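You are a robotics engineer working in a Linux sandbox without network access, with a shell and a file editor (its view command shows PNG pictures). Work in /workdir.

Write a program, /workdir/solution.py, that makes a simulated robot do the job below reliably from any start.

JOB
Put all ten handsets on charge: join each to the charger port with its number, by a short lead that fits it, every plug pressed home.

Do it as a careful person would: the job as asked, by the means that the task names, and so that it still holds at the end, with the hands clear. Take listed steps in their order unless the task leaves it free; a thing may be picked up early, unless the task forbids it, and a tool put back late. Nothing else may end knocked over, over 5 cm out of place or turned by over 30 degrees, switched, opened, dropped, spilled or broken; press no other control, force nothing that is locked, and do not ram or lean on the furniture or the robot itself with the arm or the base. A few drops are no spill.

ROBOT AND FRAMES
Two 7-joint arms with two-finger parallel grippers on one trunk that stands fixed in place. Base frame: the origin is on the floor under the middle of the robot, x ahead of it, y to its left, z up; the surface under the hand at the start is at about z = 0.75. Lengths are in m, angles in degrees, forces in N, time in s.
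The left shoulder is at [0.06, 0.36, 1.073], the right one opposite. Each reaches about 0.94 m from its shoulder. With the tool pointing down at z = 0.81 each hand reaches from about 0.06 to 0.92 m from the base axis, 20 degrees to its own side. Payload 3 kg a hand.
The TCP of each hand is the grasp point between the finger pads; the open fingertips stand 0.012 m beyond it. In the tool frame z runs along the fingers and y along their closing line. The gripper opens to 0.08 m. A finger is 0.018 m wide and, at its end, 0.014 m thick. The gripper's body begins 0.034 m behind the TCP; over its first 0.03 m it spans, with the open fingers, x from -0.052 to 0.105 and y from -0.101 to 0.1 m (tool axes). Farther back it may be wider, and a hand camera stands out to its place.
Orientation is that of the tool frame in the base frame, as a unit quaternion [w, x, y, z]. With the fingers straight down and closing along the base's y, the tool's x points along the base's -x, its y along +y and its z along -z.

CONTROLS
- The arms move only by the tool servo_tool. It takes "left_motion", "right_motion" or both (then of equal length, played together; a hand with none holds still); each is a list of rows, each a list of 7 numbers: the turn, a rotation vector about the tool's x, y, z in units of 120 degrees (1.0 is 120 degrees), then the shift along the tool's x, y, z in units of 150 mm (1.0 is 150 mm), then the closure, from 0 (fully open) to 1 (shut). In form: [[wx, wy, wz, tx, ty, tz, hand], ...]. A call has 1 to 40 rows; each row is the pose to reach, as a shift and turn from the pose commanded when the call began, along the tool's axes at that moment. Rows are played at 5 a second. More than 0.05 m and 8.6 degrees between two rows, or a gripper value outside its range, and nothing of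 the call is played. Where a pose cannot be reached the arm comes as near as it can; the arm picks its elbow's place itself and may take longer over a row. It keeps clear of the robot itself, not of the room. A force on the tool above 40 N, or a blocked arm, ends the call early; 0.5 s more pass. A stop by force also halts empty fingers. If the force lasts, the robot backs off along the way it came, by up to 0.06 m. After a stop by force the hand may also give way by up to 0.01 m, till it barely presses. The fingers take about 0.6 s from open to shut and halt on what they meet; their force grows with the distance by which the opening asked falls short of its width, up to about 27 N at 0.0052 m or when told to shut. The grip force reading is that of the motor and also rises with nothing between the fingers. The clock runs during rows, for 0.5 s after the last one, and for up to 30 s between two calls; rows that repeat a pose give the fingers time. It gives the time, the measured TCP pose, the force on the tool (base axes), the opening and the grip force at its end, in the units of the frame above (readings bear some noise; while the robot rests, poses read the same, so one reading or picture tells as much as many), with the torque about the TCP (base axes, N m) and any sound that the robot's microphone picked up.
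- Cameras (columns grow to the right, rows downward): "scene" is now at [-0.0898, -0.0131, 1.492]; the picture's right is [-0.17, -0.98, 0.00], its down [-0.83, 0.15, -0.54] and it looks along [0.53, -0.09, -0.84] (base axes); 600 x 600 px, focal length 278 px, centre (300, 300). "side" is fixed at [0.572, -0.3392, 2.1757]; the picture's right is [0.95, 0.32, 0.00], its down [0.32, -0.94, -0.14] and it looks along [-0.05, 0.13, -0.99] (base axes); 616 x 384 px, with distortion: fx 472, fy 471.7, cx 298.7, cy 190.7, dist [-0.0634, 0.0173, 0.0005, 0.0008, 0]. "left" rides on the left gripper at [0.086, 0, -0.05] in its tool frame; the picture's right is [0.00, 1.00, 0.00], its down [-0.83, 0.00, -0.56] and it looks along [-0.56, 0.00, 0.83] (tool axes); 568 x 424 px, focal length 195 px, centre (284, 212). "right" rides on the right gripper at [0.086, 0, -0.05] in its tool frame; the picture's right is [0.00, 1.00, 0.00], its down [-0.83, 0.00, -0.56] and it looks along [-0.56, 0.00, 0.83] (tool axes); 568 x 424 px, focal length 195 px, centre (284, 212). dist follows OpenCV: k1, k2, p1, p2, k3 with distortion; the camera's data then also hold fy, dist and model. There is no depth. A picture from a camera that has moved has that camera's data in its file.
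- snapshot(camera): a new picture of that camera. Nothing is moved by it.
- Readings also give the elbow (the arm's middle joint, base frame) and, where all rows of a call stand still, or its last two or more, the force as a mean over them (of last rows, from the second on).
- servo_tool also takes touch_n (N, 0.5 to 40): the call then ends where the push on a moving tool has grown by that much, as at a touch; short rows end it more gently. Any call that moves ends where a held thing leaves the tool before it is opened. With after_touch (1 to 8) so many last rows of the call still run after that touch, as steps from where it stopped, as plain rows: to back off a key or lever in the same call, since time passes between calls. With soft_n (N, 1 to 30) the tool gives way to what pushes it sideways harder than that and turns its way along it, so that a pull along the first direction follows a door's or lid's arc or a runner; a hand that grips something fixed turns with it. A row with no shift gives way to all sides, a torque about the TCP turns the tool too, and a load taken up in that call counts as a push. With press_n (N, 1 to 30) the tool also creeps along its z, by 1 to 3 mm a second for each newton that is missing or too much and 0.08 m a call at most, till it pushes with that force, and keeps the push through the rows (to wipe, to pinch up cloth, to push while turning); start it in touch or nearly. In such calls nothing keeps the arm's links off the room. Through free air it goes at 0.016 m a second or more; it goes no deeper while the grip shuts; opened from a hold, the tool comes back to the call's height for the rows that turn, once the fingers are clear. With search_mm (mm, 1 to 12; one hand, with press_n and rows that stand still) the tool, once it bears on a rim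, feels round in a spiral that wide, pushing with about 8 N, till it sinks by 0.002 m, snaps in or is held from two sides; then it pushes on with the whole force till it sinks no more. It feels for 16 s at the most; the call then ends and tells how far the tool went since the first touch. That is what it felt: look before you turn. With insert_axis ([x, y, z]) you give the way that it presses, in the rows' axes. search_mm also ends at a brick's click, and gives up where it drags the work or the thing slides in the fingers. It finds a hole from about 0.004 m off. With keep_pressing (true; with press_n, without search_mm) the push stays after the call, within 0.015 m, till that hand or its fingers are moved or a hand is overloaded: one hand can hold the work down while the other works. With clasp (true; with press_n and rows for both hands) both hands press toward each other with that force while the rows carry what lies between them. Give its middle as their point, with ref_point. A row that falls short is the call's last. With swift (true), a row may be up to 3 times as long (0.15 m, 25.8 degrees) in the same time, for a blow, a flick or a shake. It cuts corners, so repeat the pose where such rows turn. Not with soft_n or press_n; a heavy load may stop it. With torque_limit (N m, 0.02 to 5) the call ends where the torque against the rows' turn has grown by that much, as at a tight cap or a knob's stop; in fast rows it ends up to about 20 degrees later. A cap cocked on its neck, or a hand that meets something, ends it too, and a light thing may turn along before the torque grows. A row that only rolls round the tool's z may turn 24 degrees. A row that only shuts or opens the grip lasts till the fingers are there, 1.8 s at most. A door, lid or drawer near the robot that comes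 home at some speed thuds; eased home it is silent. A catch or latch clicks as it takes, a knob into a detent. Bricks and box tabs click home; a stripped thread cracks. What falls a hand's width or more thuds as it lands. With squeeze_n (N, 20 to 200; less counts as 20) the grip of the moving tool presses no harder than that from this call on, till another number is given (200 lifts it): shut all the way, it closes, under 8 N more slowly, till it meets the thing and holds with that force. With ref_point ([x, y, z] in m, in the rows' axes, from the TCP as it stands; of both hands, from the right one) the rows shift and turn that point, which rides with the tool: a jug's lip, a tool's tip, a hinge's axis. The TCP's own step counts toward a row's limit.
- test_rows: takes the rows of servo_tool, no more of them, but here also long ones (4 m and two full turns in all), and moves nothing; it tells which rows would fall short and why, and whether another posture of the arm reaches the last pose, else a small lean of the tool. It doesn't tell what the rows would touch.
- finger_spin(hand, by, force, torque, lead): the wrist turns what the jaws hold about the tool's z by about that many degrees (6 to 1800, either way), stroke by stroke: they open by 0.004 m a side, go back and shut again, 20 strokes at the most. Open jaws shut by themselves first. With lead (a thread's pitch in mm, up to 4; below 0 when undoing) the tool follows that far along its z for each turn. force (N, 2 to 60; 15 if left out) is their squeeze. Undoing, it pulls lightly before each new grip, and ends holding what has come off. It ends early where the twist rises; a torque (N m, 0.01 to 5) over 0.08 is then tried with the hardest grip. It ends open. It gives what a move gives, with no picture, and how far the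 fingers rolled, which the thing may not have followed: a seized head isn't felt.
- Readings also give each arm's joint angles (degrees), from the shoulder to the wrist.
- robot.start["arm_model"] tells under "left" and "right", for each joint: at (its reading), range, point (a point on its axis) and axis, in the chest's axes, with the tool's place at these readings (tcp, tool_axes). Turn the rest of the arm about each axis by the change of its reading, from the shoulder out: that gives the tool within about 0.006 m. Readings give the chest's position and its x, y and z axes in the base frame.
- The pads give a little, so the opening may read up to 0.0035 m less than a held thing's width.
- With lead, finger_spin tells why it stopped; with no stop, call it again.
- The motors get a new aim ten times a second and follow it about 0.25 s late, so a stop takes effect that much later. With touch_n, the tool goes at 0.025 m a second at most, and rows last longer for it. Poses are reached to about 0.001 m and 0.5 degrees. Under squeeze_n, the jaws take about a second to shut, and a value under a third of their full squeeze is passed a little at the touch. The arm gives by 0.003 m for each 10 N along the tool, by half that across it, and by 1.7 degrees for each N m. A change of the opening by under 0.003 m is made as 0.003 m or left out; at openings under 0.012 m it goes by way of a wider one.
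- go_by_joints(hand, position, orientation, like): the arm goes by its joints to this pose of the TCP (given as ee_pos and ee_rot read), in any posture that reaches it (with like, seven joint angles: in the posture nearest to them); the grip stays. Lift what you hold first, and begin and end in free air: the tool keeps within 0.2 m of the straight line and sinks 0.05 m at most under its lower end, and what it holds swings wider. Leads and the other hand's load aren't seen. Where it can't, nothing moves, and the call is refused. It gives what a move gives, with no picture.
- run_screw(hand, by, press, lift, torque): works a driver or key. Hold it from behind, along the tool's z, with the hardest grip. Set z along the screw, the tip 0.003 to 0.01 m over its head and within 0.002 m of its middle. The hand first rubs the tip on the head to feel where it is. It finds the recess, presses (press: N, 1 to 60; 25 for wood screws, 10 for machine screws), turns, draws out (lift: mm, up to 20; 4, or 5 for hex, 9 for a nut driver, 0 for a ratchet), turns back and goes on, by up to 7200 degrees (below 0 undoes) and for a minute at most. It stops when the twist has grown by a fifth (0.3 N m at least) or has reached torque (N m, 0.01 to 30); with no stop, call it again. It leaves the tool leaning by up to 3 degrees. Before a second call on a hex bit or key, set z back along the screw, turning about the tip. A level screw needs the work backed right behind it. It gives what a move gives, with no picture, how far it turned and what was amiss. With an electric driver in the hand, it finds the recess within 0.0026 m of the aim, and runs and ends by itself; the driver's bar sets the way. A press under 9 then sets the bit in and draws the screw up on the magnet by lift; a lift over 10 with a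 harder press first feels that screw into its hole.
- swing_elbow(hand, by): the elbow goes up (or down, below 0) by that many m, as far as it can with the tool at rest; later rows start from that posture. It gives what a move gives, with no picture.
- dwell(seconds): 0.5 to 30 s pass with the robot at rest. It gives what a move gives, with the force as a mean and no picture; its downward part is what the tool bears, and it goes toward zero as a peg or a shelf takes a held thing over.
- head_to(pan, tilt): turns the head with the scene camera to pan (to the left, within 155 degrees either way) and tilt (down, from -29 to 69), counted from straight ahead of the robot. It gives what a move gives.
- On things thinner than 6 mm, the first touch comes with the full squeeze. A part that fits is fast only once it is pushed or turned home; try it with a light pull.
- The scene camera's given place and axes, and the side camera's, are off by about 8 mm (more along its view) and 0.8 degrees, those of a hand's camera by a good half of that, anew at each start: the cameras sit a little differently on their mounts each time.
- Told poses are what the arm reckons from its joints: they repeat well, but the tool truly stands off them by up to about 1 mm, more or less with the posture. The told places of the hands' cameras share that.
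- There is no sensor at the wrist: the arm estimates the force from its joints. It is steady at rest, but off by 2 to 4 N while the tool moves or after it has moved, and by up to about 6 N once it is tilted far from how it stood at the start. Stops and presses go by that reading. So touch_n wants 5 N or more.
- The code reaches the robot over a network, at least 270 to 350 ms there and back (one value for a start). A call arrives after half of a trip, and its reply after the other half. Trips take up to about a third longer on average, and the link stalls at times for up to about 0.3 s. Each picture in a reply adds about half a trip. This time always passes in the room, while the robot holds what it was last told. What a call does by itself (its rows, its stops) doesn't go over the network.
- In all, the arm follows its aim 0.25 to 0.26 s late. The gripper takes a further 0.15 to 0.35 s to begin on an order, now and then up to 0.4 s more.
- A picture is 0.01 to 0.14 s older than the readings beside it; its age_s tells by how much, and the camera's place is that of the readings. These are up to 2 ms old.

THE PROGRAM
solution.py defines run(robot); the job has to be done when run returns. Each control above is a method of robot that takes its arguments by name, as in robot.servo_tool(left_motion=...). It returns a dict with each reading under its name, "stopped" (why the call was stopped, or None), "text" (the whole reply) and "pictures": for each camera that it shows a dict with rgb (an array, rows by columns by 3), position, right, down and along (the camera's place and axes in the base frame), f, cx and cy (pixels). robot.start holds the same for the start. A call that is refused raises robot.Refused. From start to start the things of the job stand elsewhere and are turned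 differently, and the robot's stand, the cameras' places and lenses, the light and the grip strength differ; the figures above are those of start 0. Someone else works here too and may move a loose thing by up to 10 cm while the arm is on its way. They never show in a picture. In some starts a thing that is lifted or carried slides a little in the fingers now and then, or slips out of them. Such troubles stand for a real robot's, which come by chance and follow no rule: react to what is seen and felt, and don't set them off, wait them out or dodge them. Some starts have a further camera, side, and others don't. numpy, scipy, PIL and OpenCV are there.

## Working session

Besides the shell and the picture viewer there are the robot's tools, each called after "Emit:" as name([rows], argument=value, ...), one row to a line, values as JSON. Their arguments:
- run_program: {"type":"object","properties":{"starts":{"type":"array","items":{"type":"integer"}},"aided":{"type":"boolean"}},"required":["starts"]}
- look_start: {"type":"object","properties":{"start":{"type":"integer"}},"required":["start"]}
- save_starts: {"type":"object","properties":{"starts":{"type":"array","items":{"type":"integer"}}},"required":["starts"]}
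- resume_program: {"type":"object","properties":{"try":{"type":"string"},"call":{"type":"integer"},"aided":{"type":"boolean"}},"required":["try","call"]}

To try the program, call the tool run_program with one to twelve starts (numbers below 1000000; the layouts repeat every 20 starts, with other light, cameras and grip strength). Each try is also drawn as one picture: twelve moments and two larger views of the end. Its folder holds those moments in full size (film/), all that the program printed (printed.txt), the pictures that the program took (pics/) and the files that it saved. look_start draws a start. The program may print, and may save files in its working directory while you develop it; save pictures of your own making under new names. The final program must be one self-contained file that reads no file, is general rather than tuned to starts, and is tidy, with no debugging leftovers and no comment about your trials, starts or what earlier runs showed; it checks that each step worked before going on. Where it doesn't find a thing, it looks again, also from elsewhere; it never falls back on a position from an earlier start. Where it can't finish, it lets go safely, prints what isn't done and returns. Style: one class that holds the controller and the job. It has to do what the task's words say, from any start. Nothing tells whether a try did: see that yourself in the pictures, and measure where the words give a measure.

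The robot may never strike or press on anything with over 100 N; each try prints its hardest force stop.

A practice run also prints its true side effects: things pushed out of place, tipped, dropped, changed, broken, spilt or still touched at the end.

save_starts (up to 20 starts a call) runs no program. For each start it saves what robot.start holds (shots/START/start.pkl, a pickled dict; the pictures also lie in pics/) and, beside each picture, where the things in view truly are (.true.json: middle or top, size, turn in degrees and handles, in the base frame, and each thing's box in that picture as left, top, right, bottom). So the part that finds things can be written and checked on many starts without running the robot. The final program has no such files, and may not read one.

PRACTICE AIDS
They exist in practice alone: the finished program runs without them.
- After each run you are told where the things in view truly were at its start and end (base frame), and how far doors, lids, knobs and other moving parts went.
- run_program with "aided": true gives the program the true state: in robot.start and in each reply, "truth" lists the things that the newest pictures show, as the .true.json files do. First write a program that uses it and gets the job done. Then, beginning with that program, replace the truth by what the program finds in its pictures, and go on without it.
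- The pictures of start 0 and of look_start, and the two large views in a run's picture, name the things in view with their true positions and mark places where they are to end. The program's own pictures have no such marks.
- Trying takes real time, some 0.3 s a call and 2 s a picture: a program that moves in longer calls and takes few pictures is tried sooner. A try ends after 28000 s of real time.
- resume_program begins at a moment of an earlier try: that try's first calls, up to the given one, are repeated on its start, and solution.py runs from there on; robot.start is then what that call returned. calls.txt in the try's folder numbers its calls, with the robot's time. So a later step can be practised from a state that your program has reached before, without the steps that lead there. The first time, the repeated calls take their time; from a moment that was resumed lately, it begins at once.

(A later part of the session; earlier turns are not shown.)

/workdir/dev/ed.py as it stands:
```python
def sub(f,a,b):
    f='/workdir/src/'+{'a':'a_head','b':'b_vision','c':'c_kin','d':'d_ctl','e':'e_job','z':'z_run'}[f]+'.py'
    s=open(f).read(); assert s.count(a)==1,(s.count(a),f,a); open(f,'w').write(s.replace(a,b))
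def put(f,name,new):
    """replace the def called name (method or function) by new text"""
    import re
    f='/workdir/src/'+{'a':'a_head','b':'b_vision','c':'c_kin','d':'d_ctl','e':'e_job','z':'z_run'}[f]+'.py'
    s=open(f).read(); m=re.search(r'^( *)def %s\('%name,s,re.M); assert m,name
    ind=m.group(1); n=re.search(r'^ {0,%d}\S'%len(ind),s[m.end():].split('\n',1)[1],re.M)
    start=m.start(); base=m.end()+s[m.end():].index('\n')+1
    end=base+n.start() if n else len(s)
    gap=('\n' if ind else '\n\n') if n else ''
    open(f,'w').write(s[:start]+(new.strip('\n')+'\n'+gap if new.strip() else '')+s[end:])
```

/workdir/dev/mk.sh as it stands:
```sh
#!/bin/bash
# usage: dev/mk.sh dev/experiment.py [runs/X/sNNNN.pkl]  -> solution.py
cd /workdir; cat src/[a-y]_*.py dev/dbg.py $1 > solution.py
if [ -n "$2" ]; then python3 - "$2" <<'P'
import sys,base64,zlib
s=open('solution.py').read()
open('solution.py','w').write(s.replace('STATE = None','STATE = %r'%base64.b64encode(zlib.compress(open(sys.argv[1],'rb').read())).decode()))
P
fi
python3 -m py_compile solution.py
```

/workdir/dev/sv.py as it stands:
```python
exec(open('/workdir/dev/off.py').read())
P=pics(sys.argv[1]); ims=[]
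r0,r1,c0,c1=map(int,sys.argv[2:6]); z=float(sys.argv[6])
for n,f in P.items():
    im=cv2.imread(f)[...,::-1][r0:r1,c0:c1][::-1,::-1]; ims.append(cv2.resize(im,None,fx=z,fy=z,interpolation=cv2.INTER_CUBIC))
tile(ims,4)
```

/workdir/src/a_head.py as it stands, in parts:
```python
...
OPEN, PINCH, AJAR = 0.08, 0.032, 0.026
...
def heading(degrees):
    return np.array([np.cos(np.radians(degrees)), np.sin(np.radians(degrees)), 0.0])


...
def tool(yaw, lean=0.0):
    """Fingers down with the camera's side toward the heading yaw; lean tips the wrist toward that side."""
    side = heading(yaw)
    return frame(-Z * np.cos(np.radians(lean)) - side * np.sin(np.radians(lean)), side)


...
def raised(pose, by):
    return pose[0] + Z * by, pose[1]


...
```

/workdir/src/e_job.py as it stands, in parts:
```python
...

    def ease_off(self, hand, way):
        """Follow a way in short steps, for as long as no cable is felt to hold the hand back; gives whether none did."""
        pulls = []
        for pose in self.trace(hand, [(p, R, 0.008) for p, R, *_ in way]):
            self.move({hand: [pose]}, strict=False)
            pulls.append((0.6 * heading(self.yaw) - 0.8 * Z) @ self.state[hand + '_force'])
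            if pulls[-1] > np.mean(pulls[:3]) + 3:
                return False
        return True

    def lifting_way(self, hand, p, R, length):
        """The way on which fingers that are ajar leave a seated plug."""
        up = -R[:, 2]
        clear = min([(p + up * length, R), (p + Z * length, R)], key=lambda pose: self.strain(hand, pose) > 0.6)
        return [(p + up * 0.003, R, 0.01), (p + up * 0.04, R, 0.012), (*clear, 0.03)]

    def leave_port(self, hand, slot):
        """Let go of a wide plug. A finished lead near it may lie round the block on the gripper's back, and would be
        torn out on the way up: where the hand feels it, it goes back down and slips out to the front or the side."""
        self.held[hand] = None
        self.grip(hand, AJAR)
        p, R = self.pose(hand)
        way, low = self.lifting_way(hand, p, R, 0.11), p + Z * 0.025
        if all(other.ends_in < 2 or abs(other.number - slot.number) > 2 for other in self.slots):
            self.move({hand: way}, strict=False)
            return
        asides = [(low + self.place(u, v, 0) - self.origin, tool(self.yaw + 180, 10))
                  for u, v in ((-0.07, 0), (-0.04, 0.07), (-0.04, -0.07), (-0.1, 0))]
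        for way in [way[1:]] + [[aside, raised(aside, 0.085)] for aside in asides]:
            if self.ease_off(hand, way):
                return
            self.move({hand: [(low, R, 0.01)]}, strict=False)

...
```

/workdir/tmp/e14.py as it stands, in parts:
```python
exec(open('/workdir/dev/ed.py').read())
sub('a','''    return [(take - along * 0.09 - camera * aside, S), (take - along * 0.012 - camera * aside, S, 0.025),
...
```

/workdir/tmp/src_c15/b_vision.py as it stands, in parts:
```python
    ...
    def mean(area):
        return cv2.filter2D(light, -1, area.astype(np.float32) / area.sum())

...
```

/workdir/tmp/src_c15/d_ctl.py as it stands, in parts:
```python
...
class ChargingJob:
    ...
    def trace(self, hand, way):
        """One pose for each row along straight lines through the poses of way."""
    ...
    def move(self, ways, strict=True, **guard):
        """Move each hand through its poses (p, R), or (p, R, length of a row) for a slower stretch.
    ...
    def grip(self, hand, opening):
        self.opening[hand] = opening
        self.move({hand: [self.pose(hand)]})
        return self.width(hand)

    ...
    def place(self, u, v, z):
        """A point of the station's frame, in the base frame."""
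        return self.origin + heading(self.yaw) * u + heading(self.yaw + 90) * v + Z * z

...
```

```bash
cd /workdir; cat src/d_ctl.py; cat src/z_run.py; cat dev/k13.py; cat dev/dbg.py
```

```text
class Setback(Exception):
    """A step didn't work; the job may try it again."""


class Refusal(Setback):
    """The robot refused a call, and nothing has moved."""


class ChargingJob:
    """The controller of both arms, and the job that they do."""

    def __init__(self, robot):
        self.robot = robot
        self.state = dict(robot.start)
        chest = np.array(self.state['chest position'])
        self.arms = {hand: arm_chain(self.state['arm_model'][hand], chest, SIDE[hand]) for hand in HANDS}
        self.opening = {hand: OPEN for hand in HANDS}
        self.held = {hand: None for hand in HANDS}
        self.mount = {hand: np.zeros(6) for hand in HANDS}      # each camera's true place, less the told one
        self.origin, self.yaw = np.zeros(3), 0.0                # of the station's frame
        self.slots = []
        self.heard = Counter()                                  # sounds: a plug snaps home and pops out
        self.doubts = []                                        # what is to be told at the end
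        self.loose = {}                                         # plugs by the zone that they were last seen in
        self.changed = set(ZONES)                               # zones that want a new look
        self.tried = []                                         # (plug, pose) of grips that came to nothing

    # ------------------------------------------------------------ controller

    def call(self, control, **arguments):
        try:
            reply = getattr(self.robot, control)(**arguments)
        except self.robot.Refused as refusal:
            raise Refusal(refusal) from refusal
        self.state.update(reply)
        self.heard.update(re.findall(r'\w+', ' '.join(re.findall(r'^heard:(.*)', reply['text'], re.M))))
        return reply

    def pose(self, hand):
        w, x, y, z = self.state[hand + '_ee_rot']
        return np.array(self.state[hand + '_ee_pos'], float), Rotation.from_quat([x, y, z, w]).as_matrix()

    def width(self, hand):
        return self.state[hand + '_gripper_width']

    def row(self, hand, p, R):
        p0, R0 = self.pose(hand)
        spin = np.degrees(Rotation.from_matrix(R0.T @ R).as_rotvec()) / 120
        return [float(v) for v in (*spin, *(R0.T @ (p - p0) / 0.15), 1 - self.opening[hand] / OPEN)]

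    def trace(self, hand, way):
        """One pose for each row along straight lines through the poses of way."""
        poses = [self.pose(hand)]
        for p, R, *slow in way:
            p0, R0 = poses[-1]
            spin = Rotation.from_matrix(R0.T @ R).as_rotvec()
            count = int(max(np.linalg.norm(p - p0) / min([0.047, *slow]), angle_between(R0, R) / 8.3)) + 1
            poses += [(p0 + (p - p0) * i / count, R0 @ Rotation.from_rotvec(spin * i / count).as_matrix())
                      for i in range(1, count + 1)]
        return poses[1:]

    def move(self, ways, strict=True, **guard):
        """Move each hand through its poses (p, R), or (p, R, length of a row) for a slower stretch.
        Unless strict, it will do if the arm comes as near as it can."""
        traces = {hand: self.trace(hand, way) for hand, way in ways.items()}
        length = max(map(len, traces.values()))
        traces = {hand: poses + poses[-1:] * (length - len(poses)) for hand, poses in traces.items()}
        while length:
            count = min(length, 40)
            for hand, poses in traces.items():
                beyond = [angle_between(self.pose(hand)[1], R) > 160 for _, R in poses[:count]]
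                count = max(1, beyond.index(True)) if any(beyond) else count
            free = self.play({hand: poses[:count] for hand, poses in traces.items()}, **guard)
            for hand, poses in traces.items():
                if free and not self.stands_at(hand, poses[count - 1]):
                    self.play({hand: self.trace(hand, [(*poses[count - 1], 0.03)])[:40]}, **guard)
                if not self.stands_at(hand, poses[count - 1]):
                    if strict:
                        raise Setback(f'the {hand} hand fell short of its aim')
                    return
            traces, length = {hand: poses[count:] for hand, poses in traces.items()}, length - count

    def play(self, traces, **guard):
        reply = self.call('servo_tool', **guard, **{hand + '_motion': [self.row(hand, *pose) for pose in poses]
                                                    for hand, poses in traces.items()})
        if reply['stopped'] and 'blocked' not in reply['stopped']:
            raise Setback(reply['stopped'])
        return not reply['stopped']

    def stands_at(self, hand, pose):
        p, R = self.pose(hand)
        return np.linalg.norm(p - pose[0]) < 0.02 and angle_between(R, pose[1]) < 6

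    def grip(self, hand, opening):
        self.opening[hand] = opening
        self.move({hand: [self.pose(hand)]})
        return self.width(hand)

    def within_reach(self, hand, pose):
        """The pose, or the nearest one that the arm can take toward the middle of its reach."""
        outward = (pose[0] - self.arms[hand].points[0]) * [1, 1, 0]
        poses = ((pose[0] + (0.5 * unit(outward) - outward) * share, pose[1]) for share in np.arange(0, 0.7, 0.05))
        return next((near for near in poses if self.strain(hand, near) < 0.6), pose)

    def above(self, hand, pose):
        """The poses that lead up from this one to where the hand is over everything, with room to turn."""
        top = pose if pose[0][2] > HIGH - 0.01 else self.within_reach(hand, at_height(pose, HIGH))
        u, v, z = self.local(top[0])
        poses = [pose, top, (self.place(min(u, BACK - 0.14), max(v, RIGHT + 0.14), z), pose[1])]
        return [pose] + [now for before, now in zip(poses, poses[1:]) if np.linalg.norm(now[0] - before[0]) > 0.01]

    def swing_to(self, hand, pose):
        """Go to a pose through free air by the joints, which also brings the elbow up."""
        found = posture(self.arms[hand], pose)
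        x, y, z, w = Rotation.from_matrix(pose[1]).as_quat().tolist()
        try:
            reply = self.call('go_by_joints', hand=hand, position=pose[0].tolist(), orientation=[w, x, y, z],
                              **({'like': found.angles.tolist()} if found else {}))
            if reply['stopped']:
                raise Setback(reply['stopped'])
        except Refusal:
            self.move({hand: route(self.arms[hand], self.pose(hand), [], pose)})

    def park(self, hand):
        if np.linalg.norm(self.pose(hand)[0] - parking_pose(hand)[0]) > 0.03:
            self.move({hand: self.above(hand, self.pose(hand))[1:]}, strict=False)
            self.swing_to(hand, parking_pose(hand))

    def elbow_room(self, elbow):
        return gap(self.local(np.array([elbow])), WALLS) - 0.11

    def raise_elbow(self, hand):
        """Long turns of the wrist let the elbow sag aside: toward the wall, or to where it would swing right round
        on the next way down or up."""
        found = posture(self.arms[hand], self.pose(hand))
        if found and found.angles[1] < 20:
            cramped = self.elbow_room(self.state[hand + '_elbow']) < min(0.09, self.elbow_room(found.elbow) - 0.015)
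            if cramped or abs(self.state[hand + '_joint angles'][2] - found.angles[2]) > 20:
                self.swing_to(hand, self.pose(hand))

    def travel(self, hand, pose):
        """Bring an empty hand to a pose: up, over everything, and down. A long way goes by the joints, unless
        their arc would meet the back wall."""
        self.park(OTHER[hand])
        rise, descent = self.above(hand, self.pose(hand)), self.above(hand, pose)[::-1]
        across = route(self.arms[hand], rise[-1], [], descent[0])
        ends = self.local(np.array([rise[-1][0], descent[0][0]]))
        swings = len(across) > 8 and (ends[:, 0].min() < 0.03 or np.ptp(ends[:, 1]) < 0.2)
        self.move({hand: rise[1:] + ([] if swings else across)})
        if swings:
            self.swing_to(hand, descent[0])
        self.raise_elbow(hand)
        self.move({hand: descent[1:]})

    def look(self, hand):
        picture = self.call('snapshot', camera=hand)['pictures'][hand]
        told = np.array(picture['position']), np.column_stack([picture['right'], picture['down'], picture['along']])
        view = remounted(Thing(rgb=picture['rgb'], f=picture['f'], c=np.array([picture['cx'], picture['cy']]) - 0.5,
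                               told=told, hand=hand, tool=self.pose(hand)), self.mount[hand])
        p, R = view.tool
        fingertips = project(view, p + R @ [0.011, 0, 0.013])[1]
        view.clear = np.zeros(view.rgb.shape[:2], np.uint8)
        view.clear[2:int(fingertips) - 2, 2:-2] = 1
        return view

    # ------------------------------------------------------------ the station

    def place(self, u, v, z):
        """A point of the station's frame, in the base frame."""
        return self.origin + heading(self.yaw) * u + heading(self.yaw + 90) * v + Z * z

    def local(self, points):
        return (points - self.origin) @ np.column_stack([heading(self.yaw), heading(self.yaw + 90), Z])

    def sight_pads(self):
        """Where each camera sees its own finger pads, held up before the wall."""
        sightings = {}
        for x, z, lean in ((0.36, 1.33, 0), (0.4, 1.4, 20), (0.33, 1.25, -15)):
            hands = [hand for hand in HANDS if hand not in sightings]
            if hands:
                poses = {hand: (np.array([x, SIDE[hand] * 0.36, z]), tool(180, lean)) for hand in hands}
                self.move({hand: route(self.arms[hand], self.pose(hand), [], poses[hand]) for hand in hands})
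            for hand in hands:
                view = self.look(hand)
                pixels = find_pads(view.rgb)
                if pixels is not None:
                    sightings[hand] = view, pixels
        return list(sightings.values())

    def calibrate(self, pads, ports):
        """Fit the cameras' mounts and the station's frame to the sightings of pads and ports."""
        def misses(x):
            mounts = dict(zip(HANDS, x[3:].reshape(2, 6)))
            row = np.c_[placed(x[None, :3], port_row())[0], np.full(COUNT, PORT_Z)]
            parts = [mount / MOUNT_SPREAD for mount in mounts.values()]
            parts += [(project(remounted(view, mounts[view.hand]), view.tool[0] + PADS_AT @ view.tool[1].T) - pixels) / 0.4
                      for view, pixels in pads]
            parts += [(project(remounted(view, mounts[view.hand]), row[indices]) - pixels) / 0.5
                      for view, indices, pixels in ports]
            return np.concatenate([part.ravel() for part in parts])

        x = np.r_[self.origin[:2], self.yaw, self.mount['left'], self.mount['right']]
        x = least_squares(misses, x, loss='soft_l1', x_scale=np.r_[0.01, 0.01, 1, MOUNT_SPREAD, MOUNT_SPREAD]).x
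        self.origin, self.yaw, self.mount = np.r_[x[:2], 0], x[2], dict(zip(HANDS, x[3:].reshape(2, 6)))

    def locate_charger(self):
        for eye in ((0.42, -0.12, 1.15), (0.4, -0.03, 1.18), (0.44, -0.22, 1.2)):
            self.move({'right': route(self.arms['right'], self.pose('right'), [], camera_pose(eye, 180, -20))})
            rough = find_charger(self.look('right'))
            if rough is not None:
                self.origin, self.yaw = np.r_[rough[:2], 0], rough[2]
                return
        raise Setback('the charger was not found')

    def survey(self):
        """Find the station, its ports and the handsets' sockets, and true up the cameras on the way."""
        pads = self.sight_pads()
        self.calibrate(pads, [])
        self.locate_charger()
        views, ports = [], []
        for hand in ('right', 'left'):
            side = SIDE[hand]
            for v, yaw in ((-0.11, 180), (0, 180), (0, 110), (0.12, 180)):
                pose = self.within_reach(hand, camera_pose(self.place(0.03, side * v, 1.025), side * yaw, -15))
                if views and views[-1].hand == hand:
                    self.move({hand: [pose]}, strict=False)
                else:
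                    self.travel(hand, pose)
                view = self.look(hand)
                near = [(i, p) for i, p in find_ports(view, np.r_[self.origin[:2], self.yaw]) if abs(p - view.p)[1] < 0.16]
                if len(near) > 3:
                    ports.append((view, [i for i, _ in near], project(view, [p for _, p in near])))
                views.append(view)
        if len({i for _, indices, _ in ports for i in indices}) < COUNT:
            raise Setback('not all ports were found')
        self.calibrate(pads, ports)
        views = [remounted(view, self.mount[view.hand]) for view in views]
        self.slots = [self.find_slot(views, index, v) for index, (_, v) in enumerate(port_row())]

    def find_slot(self, views, index, v):
        """A port, the socket of the handset with its number, and the colour of the lead that fits that socket."""
        options = []
        for colour in COLOURS:
            holes = sight_hole(views, self.place(SOCKET_BACK, v, SOCKET_Z[colour]), colour, 0.005)
            holes = [(point, score) for point, score in holes if score > 0.2]
            if holes:
                options.append((sum(score for _, score in holes), colour, np.median([p for p, _ in holes], 0)))
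        if not options:
            raise Setback(f'the socket of handset {index + 1} was not found')
        _, colour, socket = max(options, key=lambda option: option[0])
        return Thing(number=index + 1, v=v, port=self.place(0, v, PORT_Z), socket=socket, colour=colour,
                     ends_in=0, hanging=False)


def run(robot):
    ChargingJob(robot).work()

STATE = None
def run(robot):
    j = Dbg(robot)
    import base64, zlib
    vars(j).update(pickle.loads(zlib.decompress(base64.b64decode(STATE))))
    j.held = {h: None for h in HANDS}
    j.opening['left'] = 0.026; j.opening['right'] = OPEN
    try:
        slot = j.slots[5]
        B2 = camera_pose(j.place(0.05, slot.v - 0.24, 1.04), -90, 22)
        j.move({'right': j.above('right', j.pose('right'))[1:]}, strict=False); j.swing_to('right', raised(B2, 0.06)); j.move({'right': [B2]}, strict=False)
        slot = j.slots[5]
        start, a, b, over = j.trailing_way('left', slot, wide_hold())
        j.swing_to('left', start)
        j.move({'left': [(*pose, 0.025) for pose in (a, b)] + [(*over, 0.015), (*raised(over, -0.02), 0.005)]}); j.look('right')
        j.leave_port('left', slot); j.look('right'); print(dict(j.heard))
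    except Exception:
        traceback.print_exc(limit=-2)


import pickle, time, functools, traceback
def brief(a):
    if isinstance(a, Thing):
        if hasattr(a, 'score'): return '<%s %s%s %.2f (%.4f,%.4f) %d c%d>' % (a.colour[0], a.kind, ' edge' * a.on_edge, a.score, *a.face[:2], a.yaw, len(a.cable))
        if hasattr(a, 'number'): return '<slot %d>' % a.number
        if hasattr(a, 'along'): return '<held %s face %s w %.4f>' % (a.kind, np.round(a.face, 4), a.width)
        return '<>'
    if isinstance(a, (list, tuple)): return '[' + ' '.join(map(brief, a)) + ']'
    if isinstance(a, np.ndarray):
        if a.shape == (3, 3): return 'R(yaw %d z %s)' % (np.degrees(np.arctan2(a[1, 0], a[0, 0])), np.round(a[:, 2], 2))
        return str(np.round(a, 4))
    if isinstance(a, float): return '%.3f' % a
    return '' if callable(a) else str(a)
class Dbg(ChargingJob):
    TRACED = 'survey scan look_closely pick fetch take_lead choose_plug hand_over press_home plug_in_wide find_free_end plug_in_small recover lay_anew lay_out seat_wide set_down inspect'.split()
    def __init__(s, robot):
        s.logf = open('log.txt', 'w'); s.n = 0; s.t0 = time.time(); s.stack = []; s.truth = []
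        super().__init__(robot)
        for name in s.TRACED:
            if hasattr(s, name): setattr(s, name, s.traced(name, getattr(s, name)))
    def traced(s, name, f):
        def g(*a, **k):
            if name in ('plug_in_wide', 'plug_in_small', 'seat_wide', 'press_home'): s.save()
            s.log('>' * (len(s.stack) + 1), name, brief(a)); s.stack.append(name)
            try: r = f(*a, **k)
            except Setback as e:
                if not hasattr(e, 'seen'): e.seen = 1; s.log('!!! SETBACK in', name, e)
                raise
            finally: s.stack.pop()
            if r is not None and r is not True and name != "inspect" or name in ('pick', 'hand_over'): s.log('<' * (len(s.stack) + 1), name, brief(r), brief(list(s.held.values())))
            return r
        return g
    def save(s):
        light = lambda p: Thing(**{**vars(p), 'plan': None})
        d = {k: getattr(s, k) for k in ('opening', 'held', 'mount', 'origin', 'yaw', 'slots')}
        d['loose'] = {z: [light(p) for p in P] for z, P in s.loose.items()}; d['arms'] = s.arms
        pickle.dump(d, open('s%04d.pkl' % s.n, 'wb'))
    def log(s, *a):
        with np.printoptions(precision=4, suppress=True, linewidth=200):
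            print(*a, file=s.logf, flush=True)
    limit = 1e9
    def call(s, control, **kw):
        if s.state['t'] > s.limit: raise RuntimeError('too long')
        r = super().call(control, **kw); s.n += 1
        hs = [h for h in HANDS if h + '_motion' in kw or kw.get('hand') == h]
        txt = r.get('text', '')
        extra = [l.replace('tool went since the first touch','') for l in txt.split('\n') if 'heard' in l or 'first touch' in l or 'search' in l or 'short' in l[:60] or 'reach' in l[:80]]
        s.log('#%d t=%.1f r=%d %s' % (s.n, s.state['t'], time.time() - s.t0, control[:5]),
              *['%s=%s' % (k[:5], len(v) if 'motion' in k else v) for k, v in kw.items() if k not in ('position', 'orientation', 'like', 'insert_axis')],
              *['| p=%s w=%.4f F=%s q=%s' % (s.state[h + '_ee_pos'], s.width(h), s.state[h + '_force'], np.round(s.state[h + '_joint angles']).astype(int).tolist()) for h in hs],
              'STOP ' + r['stopped'].replace('stopped in row','').replace('; the commanded pose is now the measured one','').replace('it sank and bears again, or is held from two sides','sank') if r.get('stopped') else '', *extra)
        if r.get('truth'): s.truth = r['truth']
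        return r
    PEEK = False
    def move(s, ways, **k):
        super().move(ways, **k)
        if s.PEEK and any(0.001 < s.width(h) < 0.02 for h in HANDS) and not all(len(w) == 1 and np.allclose(w[0][0], s.pose(h)[0], atol=0.002) and s.opening[h] == 0 and not s.held[h] for h, w in ways.items()) and s.stack[-1] in s.PEEK:
            s.peek('scene', *[h for h in HANDS if s.pose(h)[0][2] < 1.2])
    def press_home(s, hand, hole, yaw):
        s.peek(hand); return super().press_home(hand, hole, yaw)
    def peek(s, *cams):
        for c in cams:
            r = s.call('snapshot', camera=c)
            T = [t for t in r.get('truth') or [] if t['centre'][2] > 0.758 and 'plug' in t['name'] and s.PEEK]
            if T: s.log('    TRUTH', *['%s %s y%s t%s;' % (t['name'][:7], t['centre'], t.get('yaw'), t.get('tilt')) for t in T])
    def look(s, hand):
        v = super().look(hand)
        pickle.dump(dict(vars(v), rgb=None, clear=int(v.clear[:, 100].sum()), tag=s.stack[-1] if s.stack else '', mount=s.mount[hand], origin=s.origin, yaw=s.yaw, truth=s.truth), open('v%04d.pkl' % s.n, 'wb'))
        return v
```

```bash
cd /workdir; cat src/a_head.py src/c_kin.py
```

```text
"""Put ten handsets on charge, each joined to the charger port with its number.

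A lead is fetched to the clear strip in front of the charger. Each of its plugs is then picked up by one
hand, passed to the other so that it points along the fingers, and pressed home. Lengths are in m.
"""
import re
from collections import Counter
from contextlib import suppress
from itertools import takewhile
from types import SimpleNamespace as Thing

import cv2
import numpy as np
from scipy.optimize import least_squares
from scipy.spatial.transform import Rotation

HANDS = ('left', 'right')
OTHER = {'left': 'right', 'right': 'left'}
SIDE = {'left': 1, 'right': -1}
X, Y, Z = np.eye(3)

TABLE = 0.75                    # height of the table top
COUNT, PITCH = 10, 0.038        # ports and rack slots, both numbered from the left
PORT_Z = 0.779                  # height of the charger's top
SOCKET_BACK = 0.077             # the handsets' sockets lie this far behind the ports
SOCKET_Z = {'white': 0.902, 'black': 0.874}     # by the colour of the lead that fits
HOLES = {'wide': (0.0125, 0.005), 'white': (0.009, 0.004), 'black': (0.0036, 0.0036)}     # along x and y

# Plugs: length, width and thickness of the body, then of the metal tip.
PLUGS = {'wide': (0.024, 0.016, 0.008, 0.009, 0.012, 0.0045),
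         'white': (0.021, 0.012, 0.0065, 0.007, 0.0083, 0.0025),
         'black': (0.024, 0.011, 0.008, 0.009, 0.003, 0.003)}

SLIPS = (0, 8, -8)              # degrees by which a plug may have slipped round between the pads
TIP_LEVER = 0.028               # from the pads' middle to the tip of a plug that points along the fingers

COLOURS = ('white', 'black')
CABLE_STEP = 0.005

# The bench as seen from the middle of the row of ports (x back, y left, z from the floor), and boxes on it.
FRONT, BACK, RIGHT, LEFT = -0.191, 0.268, -0.505, 0.48
STATION = np.array([[[-0.028, -0.216, 0], [0.022, 0.216, PORT_Z]],          # charger
                    [[0.025, -0.211, 0], [0.13, 0.211, 0.757]],             # rack's foot
                    [[0.03, -0.195, 0], [0.13, 0.195, 0.812]],              # rack
                    [[0.04, -0.18, 0], [0.114, 0.18, 0.904]]])              # handsets
WALLS = np.array([[[BACK, -2, 0], [2, 2, 3]], [[-2, -2, 0], [2, RIGHT, 3]], [[FRONT, LEFT + 0.04, 0], [2, 2, 0.95]]])
STANDING_PLUGS = np.array([[[-0.01, -0.178, 0], [0.01, 0.178, 0.815]], [[0.068, -0.178, 0], [0.086, 0.178, 0.935]]])
# Zones of the bench: the hand that looks, its camera's place and lean, and two corners.
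ZONES = {'left back': ('left', (0.075, 0.29, 1.0), 0, (0.02, 0.05), (BACK, LEFT)),
         'left front': ('left', (-0.06, 0.29, 1.01), -20, (FRONT, 0.1), (0.09, LEFT)),
         'right back': ('right', (0.075, -0.29, 1.0), 0, (0.02, RIGHT), (BACK, -0.05)),
         'right front': ('right', (-0.06, -0.29, 1.01), -20, (FRONT, RIGHT), (0.09, -0.1)),
         'front': ('right', (-0.1, 0.1, 1.02), -20, (FRONT, -0.15), (-0.02, 0.36))}
# Where there is room to take a plug however it points: on both sides of the station, and before it.
ROOMY = np.array([[[0.03, -0.37, 0], [0.1, -0.29, 1]], [[-0.1, 0.29, 0], [0.1, 0.35, 1]],
                  [[-0.125, -0.06, 0], [-0.1, 0.2, 1]]])
CORD = -0.228                   # the charger's own cord runs back along this line
STRIP = -0.115                  # the middle of the clear strip before the charger
HIGH = 1.06                     # an empty hand passes over everything at this height
CARRY = 1.09                    # a lead hangs clear of the table from this height

OPEN, PINCH, AJAR = 0.08, 0.032, 0.026
PAD_GIVE = 0.001                # the opening reads this much less than a held plug's width
PORT_LEAN = 20                  # over a port, the wrist leans away from the rack by so many degrees
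GRIP_AHEAD = 0.002              # a plug is picked up with the pads' middle this far ahead of its body
HAND_BOXES = np.array([[[-0.03, -0.102, -0.092], [0.03, 0.102, -0.034]],    # body, in the tool frame
                       [[-0.052, -0.03, -0.09], [-0.03, 0.03, -0.045]],     # its back
                       [[0.03, -0.02, -0.085], [0.11, 0.02, -0.04]],        # camera
                       [[-0.05, -0.05, -0.33], [0.05, 0.05, -0.092]]])      # wrist
# The forearm bulges toward the other arm: balls so far from the wrist that way and toward the elbow.
FOREARM, FOREARM_RADIUS = np.array([[0, 0], [0.05, 0], [0.09, 0], [0.09, 0.06]]), 0.045
CAMERA_AT = np.array([0.086, 0.0, -0.05])       # a hand's camera, in its tool frame
MOUNT_SPREAD = np.array([0.005, 0.005, 0.008, 0.008, 0.008, 0.008])     # how far it may be off, in m and radians
PADS_AT = np.array([[-0.0046, -0.0476, 0.0048], [-0.0046, 0.0476, 0.0048]])     # the open fingers' dark pads


# ---------------------------------------------------------------- geometry

def unit(v):
    v = np.asarray(v, float)
    return v / np.linalg.norm(v)


def wound(degrees, middle=0):
    """The same angle, within half a turn of middle."""
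    return (degrees - middle + 180) % 360 - 180 + middle


def heading(degrees):
    return np.array([np.cos(np.radians(degrees)), np.sin(np.radians(degrees)), 0.0])


def frame(z, x):
    """The tool orientation with the fingers along z and the camera's side toward x."""
    z = unit(z)
    x = unit(np.asarray(x, float) - z * np.dot(x, z))
    return np.column_stack([x, np.cross(z, x), z])


def angle_between(R, S):
    return np.degrees(np.arccos(np.clip((np.trace(R.T @ S) - 1) / 2, -1, 1)))


def grid(*axes):
    return np.stack(np.meshgrid(*axes, indexing='ij'), -1).reshape(-1, len(axes))


def tool(yaw, lean=0.0):
    """Fingers down with the camera's side toward the heading yaw; lean tips the wrist toward that side."""
    side = heading(yaw)
    return frame(-Z * np.cos(np.radians(lean)) - side * np.sin(np.radians(lean)), side)


def camera_pose(eye, yaw, lean):
    R = tool(yaw, lean)
    return np.asarray(eye, float) - R @ CAMERA_AT, R


def parking_pose(hand):
    return np.array([0.36, SIDE[hand] * 0.4, 1.4]), tool(SIDE[hand] * 130)


def pinch_pose(point, yaw, lean):
    """The pose with the fingertips just over the table on both sides of a point."""
    R = tool(yaw, lean)
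    p = np.r_[point[:2], 0] - R[:, 2] * 0.008
    return at_height((p, R), TABLE + 0.0012 - 0.012 * R[2, 2] + 0.009 * abs(R[2, 0]))


def taking_way(pose, held):
    """The way of the hand that takes a plug over from one at this pose. It comes in with its camera's side
    foremost, so that the cable leaves it on that side. A wide plug is taken by its flats."""
    p, R = pose
    along, wide = R[:, 0], held.kind == 'wide'
    crosswise = wide and by_edges('wide', held.width)
    camera, aside = (-np.sign(R[0, 1]) * R[:, 1], 0.045) if crosswise else (R[:, 2], 0.02)
    lean = np.radians(PORT_LEAN * wide)
    S = frame(along * np.cos(lean) - camera * np.sin(lean), camera)
    take = p + R @ held.face - along * PLUGS[held.kind][0] / 2 - S[:, 2] * 0.012
    return [(take - along * behind - camera * off, S, row) for behind, off, row in
            ((0.09, 0.045, 0.045), (0.05, 0.045, 0.025), (0.012, aside, 0.025), (0.012, 0, 0.012), (0, 0, 0.005))]


def wide_hold(deeper=0.0):
    """How a wide plug sits in the fingers that have taken it over."""
    along = X * np.sin(np.radians(PORT_LEAN)) + Z * np.cos(np.radians(PORT_LEAN))
    return Thing(kind='wide', along=along, face=Z * 0.012 + along * (0.012 - deeper), width=PLUGS['wide'][2])


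def upright(held, face, yaw, slip=0):
    """The pose that holds a plug tip down, with its face at this point and the camera toward yaw, if the plug has
    slipped round between the pads by so many degrees."""
    pads, turn = Z * 0.006, Rotation.from_rotvec(Y * np.radians(slip))
    R = tool(yaw, np.degrees(np.arctan2(held.along[0], held.along[2])) + slip)
    return face - R @ (pads + turn.apply(held.face - pads)), R


def holds(kind, opening):
    """Whether fingers at this opening can be holding the body of a plug of this kind."""
    _, width, thick, *_ = PLUGS[kind]
    return thick - 0.0016 < opening < np.hypot(width, thick) + 0.0004


def by_edges(kind, opening):
    """Whether fingers at this opening hold a plug by its narrow edges rather than by its flats."""
    _, width, thick, *_ = PLUGS[kind]
    return opening > (width + thick) / 2 - 0.0006


def by_flats(kind, opening):
    """Whether fingers at this opening lie squarely on a plug's flats."""
    return abs(opening + PAD_GIVE - PLUGS[kind][2]) < 0.0014


def flats_at(kind, turns, openings):
    """The turn about a plug's length at which fingers meet its flats, if at these turns they shut to these openings."""
    _, width, thick, *_ = PLUGS[kind]
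    guesses = np.arange(-30, 127)
    askew = np.radians(guesses[:, None] - turns)
    gives = thick * abs(np.cos(askew)) + width * abs(np.sin(askew)) - openings
    return guesses[(gives.std(1) + 0.3 * abs(gives.mean(1) - PAD_GIVE) + 1e-8 * guesses).argmin()]


def pinch_at(point, yaw, half, side=0, skew=0, lean=0, lift=0):
    """A grip on something of this half width that lies along yaw on the bench. Side 180 has the camera behind;
    with a lift, the fingertips stay over any cables that lie there."""
    askew = np.radians(abs(skew))
    reach = max(half + 0.0045, 0.0052 / np.cos(askew)) + 0.009 * np.tan(askew)
    return Thing(pose=raised(pinch_pose(point, yaw + side + skew, lean), lift), opening=min(2 * reach, OPEN),
                 side=side, lean=lean, lift=lift, across=heading(yaw + 90), half=half)


def cheapest(options, surcharge):
    """The cost and the rest of that option (cost, ...) which costs least with its surcharge. That is slow to work
    out, so it is asked for only where it can matter."""
    best = np.inf, None
    for cost, *rest in sorted(options, key=lambda option: option[0]):
        if cost >= best[0]:
            break
        best = min(best, (cost + surcharge(*rest), rest), key=lambda option: option[0])
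    return best


def turned(pose, point, axis, degrees):
    turn = Rotation.from_rotvec(unit(axis) * np.radians(degrees)).as_matrix()
    return point + turn @ (pose[0] - point), turn @ pose[1]


def raised(pose, by):
    return pose[0] + Z * by, pose[1]


def at_height(pose, z):
    return raised(pose, z - pose[0][2])


def box_points(low, high, spacing=0.02):
    return grid(*[np.linspace(a, b, int((b - a) / spacing) + 2) for a, b in zip(low, high)])


def gap(points, boxes):
    """The least distance from the points to the boxes; below 0 where a point lies inside one."""
    beyond = np.maximum(boxes[:, None, 0] - points, points - boxes[:, None, 1])
    return (np.linalg.norm(np.maximum(beyond, 0), axis=2) + np.minimum(beyond.max(2), 0)).min(initial=1.0)


def hidden(eye, points, boxes):
    """Which points lie behind one of the boxes, as seen from eye."""
    ends = (boxes[:, :, None] - eye) / (points - eye + 1e-9)
    return (ends.min(1).max(2).clip(0) < ends.max(1).min(2).clip(max=1)).any(0)

# ---------------------------------------------------------------- arms

HAND_POINTS = np.vstack([box_points(*box) for box in HAND_BOXES])


def finger_points(opening):
    return grid([-0.009, 0.009], np.outer([-1, 1], opening / 2 + np.array([0, 0.016])).ravel(), [-0.03, -0.01, 0.012])


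def arm_chain(model, chest, side):
    axes = np.array(model['axis'], float)
    return Thing(side=side, at=np.radians(model['at']), limits=np.array(model['range'], float),
                 points=np.array(model['point']) + chest, axes=axes / np.linalg.norm(axes, axis=1)[:, None],
                 tcp=np.array(model['tcp']) + chest, R=np.array(model['tool_axes'], float).T)


def forward(arm, q):
    """The tool's pose, and each joint's point and axis, at the joint angles q (radians)."""
    R, t, points, axes = np.eye(3), np.zeros(3), [], []
    for point, axis, change in zip(arm.points, arm.axes, q - arm.at):
        points.append(R @ point + t)
        axes.append(R @ axis)
        R = R @ cv2.Rodrigues(axis * change)[0]
        t = points[-1] - R @ point
    return R @ arm.tcp + t, R @ arm.R, np.array(points), np.array(axes)


def swing(arm, p):
    """How far the arm is swung toward the other one when its tool is at p, in degrees."""
    return np.degrees(np.arctan2(arm.side * (arm.points[0, 1] - p[1]), p[0] - arm.points[0, 0]))


def tilt_and_yaw(arm, pose):
    """The tool's tilt (a rotation vector) and its camera's heading, wound the way that the wrist must wind."""
    p, R = pose
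    tilt = Rotation.align_vectors([R[:, 2]], [-Z])[0]
    x, y, _ = tilt.inv().apply(R[:, 0])
    return np.r_[tilt.as_rotvec(), wound(np.degrees(np.arctan2(y, x)), arm.side * (135 - swing(arm, p)))]


def posture(arm, pose):
    """The elbow-up joint angles (degrees) for a tool pose and where the arm's parts then are, or None."""
    p, R = pose
    swung = swing(arm, p)
    q = np.radians([0.8 * swung, 0, 0.2 * swung, 130, 0, 55, arm.side * tilt_and_yaw(arm, pose)[3] - 180 + swung])
    for _ in range(25):
        tcp, axes_now, points, axes = forward(arm, q)
        miss = np.r_[p - tcp, 0.3 * cv2.Rodrigues(R @ axes_now.T)[0].ravel()]
        if np.linalg.norm(miss) < 5e-4:
            elbow, wrist = points[3], points[5]
            forearm = wrist + FOREARM @ [-arm.side * axes[5], unit(elbow - wrist)]
            return Thing(angles=wound(np.degrees(q), arm.limits.mean(1)), elbow=elbow, wrist=wrist, forearm=forearm)
        J = np.vstack([np.cross(axes, tcp - points).T, 0.3 * axes.T])
        step = J.T @ np.linalg.solve(J @ J.T + 2e-4 * np.eye(6), miss)
        q = q + step * min(1, 0.4 / np.abs(step).max())
    return None


def route(arm, start, via, end, step=0.046):
    """Evenly spaced poses from start through the points via to end, turning the way that the wrist allows."""
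    points = np.array([start[0], *via, end[0]])
    gone = np.r_[0, np.cumsum(np.linalg.norm(np.diff(points, axis=0), axis=1))]
    first, last = tilt_and_yaw(arm, start), tilt_and_yaw(arm, end)
    degrees = np.linalg.norm(np.r_[np.degrees(last - first)[:3], last[3] - first[3]])
    way = []
    for share in np.linspace(0, 1, int(max(gone[-1] / step, degrees / 7.6)) + 2)[1:]:
        *tilt, yaw = first + (last - first) * share
        way.append((np.array([np.interp(share * gone[-1], gone, column) for column in points.T]),
                    Rotation.from_rotvec(tilt).as_matrix() @ tool(yaw)))
    return way
```

```bash
cd /workdir; cp -r src tmp/src_c16; python3 - <<'P'
exec(open('/workdir/dev/ed.py').read())
put('e','ease_off','''    def ease_off(self, hand, way):
        """Follow a way in short steps, for as long as no cable is felt to hold the hand back; gives whether none did."""
        pulls = []
        for pose in self.trace(hand, [(p, R, 0.008) for p, R, *_ in way]):
            self.move({hand: [pose]}, strict=False)
            pulls.append((0.6 * heading(self.yaw) - 0.8 * Z) @ self.state[hand + '_force'])
            if pulls[-1] > np.mean(pulls[:3]) + 3:
                return False
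        return True
''')
put('e','leave_port','''    def leave_port(self, hand, slot):
        """Let go of a wide plug. A finished lead near it may lie round the block on the gripper's back, and would be
        torn out on the way up: where the hand feels it, it goes back down and slips out to the front or the side."""
        self.held[hand] = None
        self.grip(hand, AJAR)
        p, R = self.pose(hand)
        way = self.lifting_way(hand, p, R, 0.11)
        if all(other.ends_in < 2 or abs(other.number - slot.number) > 2 for other in self.slots):
            self.move({hand: way}, strict=False)
        elif not self.ease_off(hand, way[1:]):
            for u, v, z in ((-0.07, 0, 0.006), (-0.04, -0.07, 0.025), (-0.04, 0.07, 0.025), (-0.1, 0, 0.006)):
                aside = p + self.place(u, v, z) - self.origin, tool(self.yaw + 180, 10)
                self.move({hand: [(p + Z * 0.025, R, 0.01), (p + Z * z, R, 0.006)]}, strict=False)
                if self.ease_off(hand, [aside]) and self.ease_off(hand, [raised(aside, 0.11 - z)]):
                    return
''')
P
dev/mk.sh dev/k13.py runs/038_start76/s0397.pkl
```

```text
(no output)
```

Emit:
resume_program(try="038_start76", call=396, aided=true)

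```text
start 76: the program ran to its end; ended at 919 s after 40 calls; force stops 0; side effects: none; picture: runs/052_start76/film.png
truly, at the start (base frame, m): short white lead middle [0.637, 0.202, 0.752]; wide white plug middle [0.621, 0.114, 0.754], turned -87.0 degrees; narrow white plug middle [0.663, 0.117, 0.753], turned 96.0 degrees; short black lead middle [0.373, -0.458, 0.753]; wide black plug middle [0.313, -0.392, 0.754], turned 119.0 degrees; round-pin black plug middle [0.349, -0.372, 0.754], turned -61.0 degrees; short white lead middle [0.453, 0.218, 0.752]; wide white plug middle [0.454, 0.129, 0.754], turned -75.0 degrees; narrow white plug middle [0.495, 0.14, 0.753], turned 107.0 degrees; short white lead middle [0.344, 0.207, 0.752]; wide white plug middle [0.296, 0.134, 0.754], turned -111.0 degrees; narrow white plug middle [0.33, 0.118, 0.753], turned 71.0 degrees; short black lead middle [0.631, -0.586, 0.752]; wide black plug middle [0.61, -0.498, 0.754], turned 90.0 degrees; round-pin black plug middle [0.652, -0.498, 0.754], turned -105.0 degrees; short white lead middle [0.596, -0.436, 0.752]
truly, at the end (base frame, m): short white lead middle [0.637, 0.202, 0.752]; wide white plug middle [0.621, 0.114, 0.754], turned -87.0 degrees; narrow white plug middle [0.663, 0.117, 0.753], turned 96.0 degrees; short black lead middle [0.45, -0.3, 0.885]; wide black plug middle [0.432, -0.286, 0.789], turned -90.0 degrees; round-pin black plug middle [0.508, -0.286, 0.883], turned -90.0 degrees; short white lead middle [0.453, 0.218, 0.752]; wide white plug middle [0.454, 0.129, 0.754], turned -75.0 degrees; narrow white plug middle [0.495, 0.14, 0.753], turned 107.0 degrees; short white lead middle [0.344, 0.205, 0.752];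 wide white plug middle [0.296, 0.132, 0.754], turned -113.0 degrees; narrow white plug middle [0.33, 0.117, 0.753], turned 73.0 degrees; short black lead middle [0.631, -0.586, 0.752]; wide black plug middle [0.61, -0.498, 0.754], turned 90.0 degrees; round-pin black plug middle [0.652, -0.498, 0.754], turned -105.0 degrees; short white lead middle [0.596, -0.436, 0.752]
{}
```

```bash
cd /workdir; cut -c1-130 runs/052_start76/log.txt | tail -36; python3 dev/sv.py 52 120 290 220 400 2.2
```

```text
#5 t=882.1 r=9 servo left_=21 | p=[0.4273, -0.1719, 0.8026] w=0.0258 F=[-0.8, -1.0, 1.6] q=[47, 38, 10, 109, -48, 30, 96] 
#6 t=882.1 r=10 snaps camer=right 
#7 t=883.7 r=11 servo left_=1 | p=[0.4273, -0.1718, 0.8027] w=0.0258 F=[-0.7, -1.1, 1.6] q=[47, 38, 10, 109, -48, 30, 96] 
#8 t=884.7 r=13 servo left_=1 | p=[0.425, -0.172, 0.8097] w=0.0258 F=[-0.7, -0.8, 0.2] q=[47, 37, 10, 110, -48, 31, 95] 
#9 t=885.8 r=14 servo left_=1 | p=[0.4216, -0.1717, 0.8172] w=0.0258 F=[-0.7, 0.2, 0.0] q=[47, 36, 11, 110, -47, 31, 95] 
#10 t=886.8 r=16 servo left_=1 | p=[0.4189, -0.1717, 0.8256] w=0.0258 F=[0.3, 0.3, -0.5] q=[47, 34, 11, 111, -46, 32, 95] 
#11 t=887.8 r=17 servo left_=1 | p=[0.4163, -0.1718, 0.8327] w=0.0258 F=[0.1, -0.1, 0.2] q=[47, 33, 12, 112, -46, 32, 94] 
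#12 t=888.9 r=19 servo left_=1 | p=[0.414, -0.1718, 0.8408] w=0.0258 F=[0.7, -0.8, 0.0] q=[46, 32, 12, 112, -45, 33, 94] 
#13 t=890.0 r=20 servo left_=1 | p=[0.4107, -0.1721, 0.8473] w=0.0258 F=[-0.2, -0.8, -0.2] q=[46, 31, 12, 112, -45, 33, 94] 
#14 t=891.1 r=22 servo left_=1 | p=[0.4083, -0.1718, 0.8551] w=0.0258 F=[0.1, -0.1, -0.2] q=[46, 30, 12, 113, -45, 34, 94] 
#15 t=892.1 r=23 servo left_=1 | p=[0.4066, -0.1715, 0.8611] w=0.0258 F=[0.6, 0.6, -1.0] q=[46, 29, 13, 113, -44, 35, 93] 
#16 t=893.1 r=25 servo left_=1 | p=[0.4028, -0.171, 0.8673] w=0.0258 F=[2.8, 2.6, -4.2] q=[46, 28, 14, 114, -43, 35, 92] 
#17 t=895.8 r=28 servo left_=9 | p=[0.4269, -0.1735, 0.8123] w=0.0258 F=[-0.9, 0.3, 1.9] q=[47, 37, 10, 109, -47, 31, 95] 
#18 t=896.8 r=30 servo left_=1 | p=[0.4191, -0.1733, 0.8119] w=0.0258 F=[-0.1, -0.6, 0.6] q=[47, 36, 10, 110, -46, 31, 95] 
#19 t=897.9 r=31 servo left_=1 | p=[0.4118, -0.1726, 0.8118] w=0.0258 F=[0.0, -0.9, 0.6] q=[46, 36, 12, 111, -45, 31, 94] 
#20 t=898.9 r=33 servo left_=1 | p=[0.4033, -0.1731, 0.8112] w=0.0258 F=[0.0, -1.0, 0.3] q=[46, 36, 12, 111, -44, 32, 93] 
#21 t=900.0 r=34 servo left_=1 | p=[0.3959, -0.1728, 0.8105] w=0.0258 F=[-0.2, -0.3, 0.6] q=[46, 35, 13, 112, -43, 32, 92] 
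#22 t=901.0 r=35 servo left_=1 | p=[0.3882, -0.1725, 0.8106] w=0.0258 F=[0.7, -0.1, 0.2] q=[45, 35, 14, 113, -42, 31, 92] 
#23 t=902.0 r=36 servo left_=1 | p=[0.3807, -0.1728, 0.8091] w=0.0258 F=[1.3, -0.6, 0.6] q=[45, 35, 15, 113, -40, 32, 91] 
#24 t=903.1 r=37 servo left_=1 | p=[0.3725, -0.1727, 0.8098] w=0.0258 F=[1.1, -0.5, 0.4] q=[44, 35, 16, 114, -39, 32, 90] 
#25 t=904.2 r=38 servo left_=1 | p=[0.3654, -0.1714, 0.8093] w=0.0258 F=[1.3, 0.0, 0.7] q=[44, 34, 17, 115, -38, 32, 90] 
#26 t=905.2 r=39 servo left_=1 | p=[0.357, -0.1718, 0.8092] w=0.0258 F=[0.1, 0.1, 0.6] q=[43, 34, 18, 115, -36, 32, 89] 
#27 t=906.2 r=40 servo left_=1 | p=[0.3574, -0.1714, 0.8162] w=0.0258 F=[-0.1, 0.0, 0.0] q=[43, 33, 18, 115, -36, 33, 88] 
#28 t=907.2 r=41 servo left_=1 | p=[0.357, -0.1723, 0.8254] w=0.0258 F=[-0.1, 0.9, -0.6] q=[43, 32, 19, 115, -35, 34, 88] 
#29 t=908.3 r=41 servo left_=1 | p=[0.3564, -0.1718, 0.8333] w=0.0258 F=[-0.7, 0.6, -0.2] q=[42, 31, 20, 116, -34, 34, 87] 
#30 t=909.3 r=42 servo left_=1 | p=[0.3572, -0.1717, 0.8405] w=0.0258 F=[-0.6, -0.2, 0.4] q=[42, 30, 20, 116, -33, 34, 87] 
#31 t=910.4 r=43 servo left_=1 | p=[0.3575, -0.1716, 0.8498] w=0.0258 F=[-0.6, 0.3, 0.4] q=[42, 29, 20, 116, -33, 36, 86] 
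#32 t=911.4 r=44 servo left_=1 | p=[0.3575, -0.1715, 0.8569] w=0.0258 F=[-0.4, 0.0, -0.3] q=[42, 28, 21, 116, -32, 36, 86] 
#33 t=912.4 r=44 servo left_=1 | p=[0.3561, -0.1725, 0.8642] w=0.0258 F=[-0.4, -0.2, 0.4] q=[41, 27, 21, 117, -32, 36, 85] 
#34 t=913.5 r=45 servo left_=1 | p=[0.3572, -0.171, 0.8739] w=0.0258 F=[-0.4, -0.5, 0.1] q=[40, 26, 22, 117, -30, 37, 84] 
#35 t=914.5 r=46 servo left_=1 | p=[0.3577, -0.1724, 0.8803] w=0.0258 F=[0.3, -0.2, 0.1] q=[41, 26, 22, 116, -30, 39, 84] 
#36 t=915.6 r=46 servo left_=1 | p=[0.3576, -0.1719, 0.8889] w=0.0258 F=[-0.2, 1.1, -0.5] q=[40, 25, 22, 117, -30, 38, 83] 
#37 t=916.6 r=47 servo left_=1 | p=[0.3566, -0.1714, 0.8968] w=0.0258 F=[-0.3, 0.5, -0.5] q=[40, 24, 23, 116, -28, 40, 83] 
#38 t=917.6 r=47 servo left_=1 | p=[0.3579, -0.1719, 0.9052] w=0.0258 F=[-0.3, -0.1, -0.9] q=[40, 23, 23, 117, -28, 40, 82] 
#39 t=918.6 r=48 servo left_=1 | p=[0.3568, -0.1715, 0.9122] w=0.0258 F=[0.1, 1.1, -1.1] q=[40, 22, 24, 117, -27, 41, 82] 
#40 t=918.6 r=48 snaps camer=right 
```

```bash
cd /workdir; dev/mk.sh dev/j6.py
```

```text
(no output)
```

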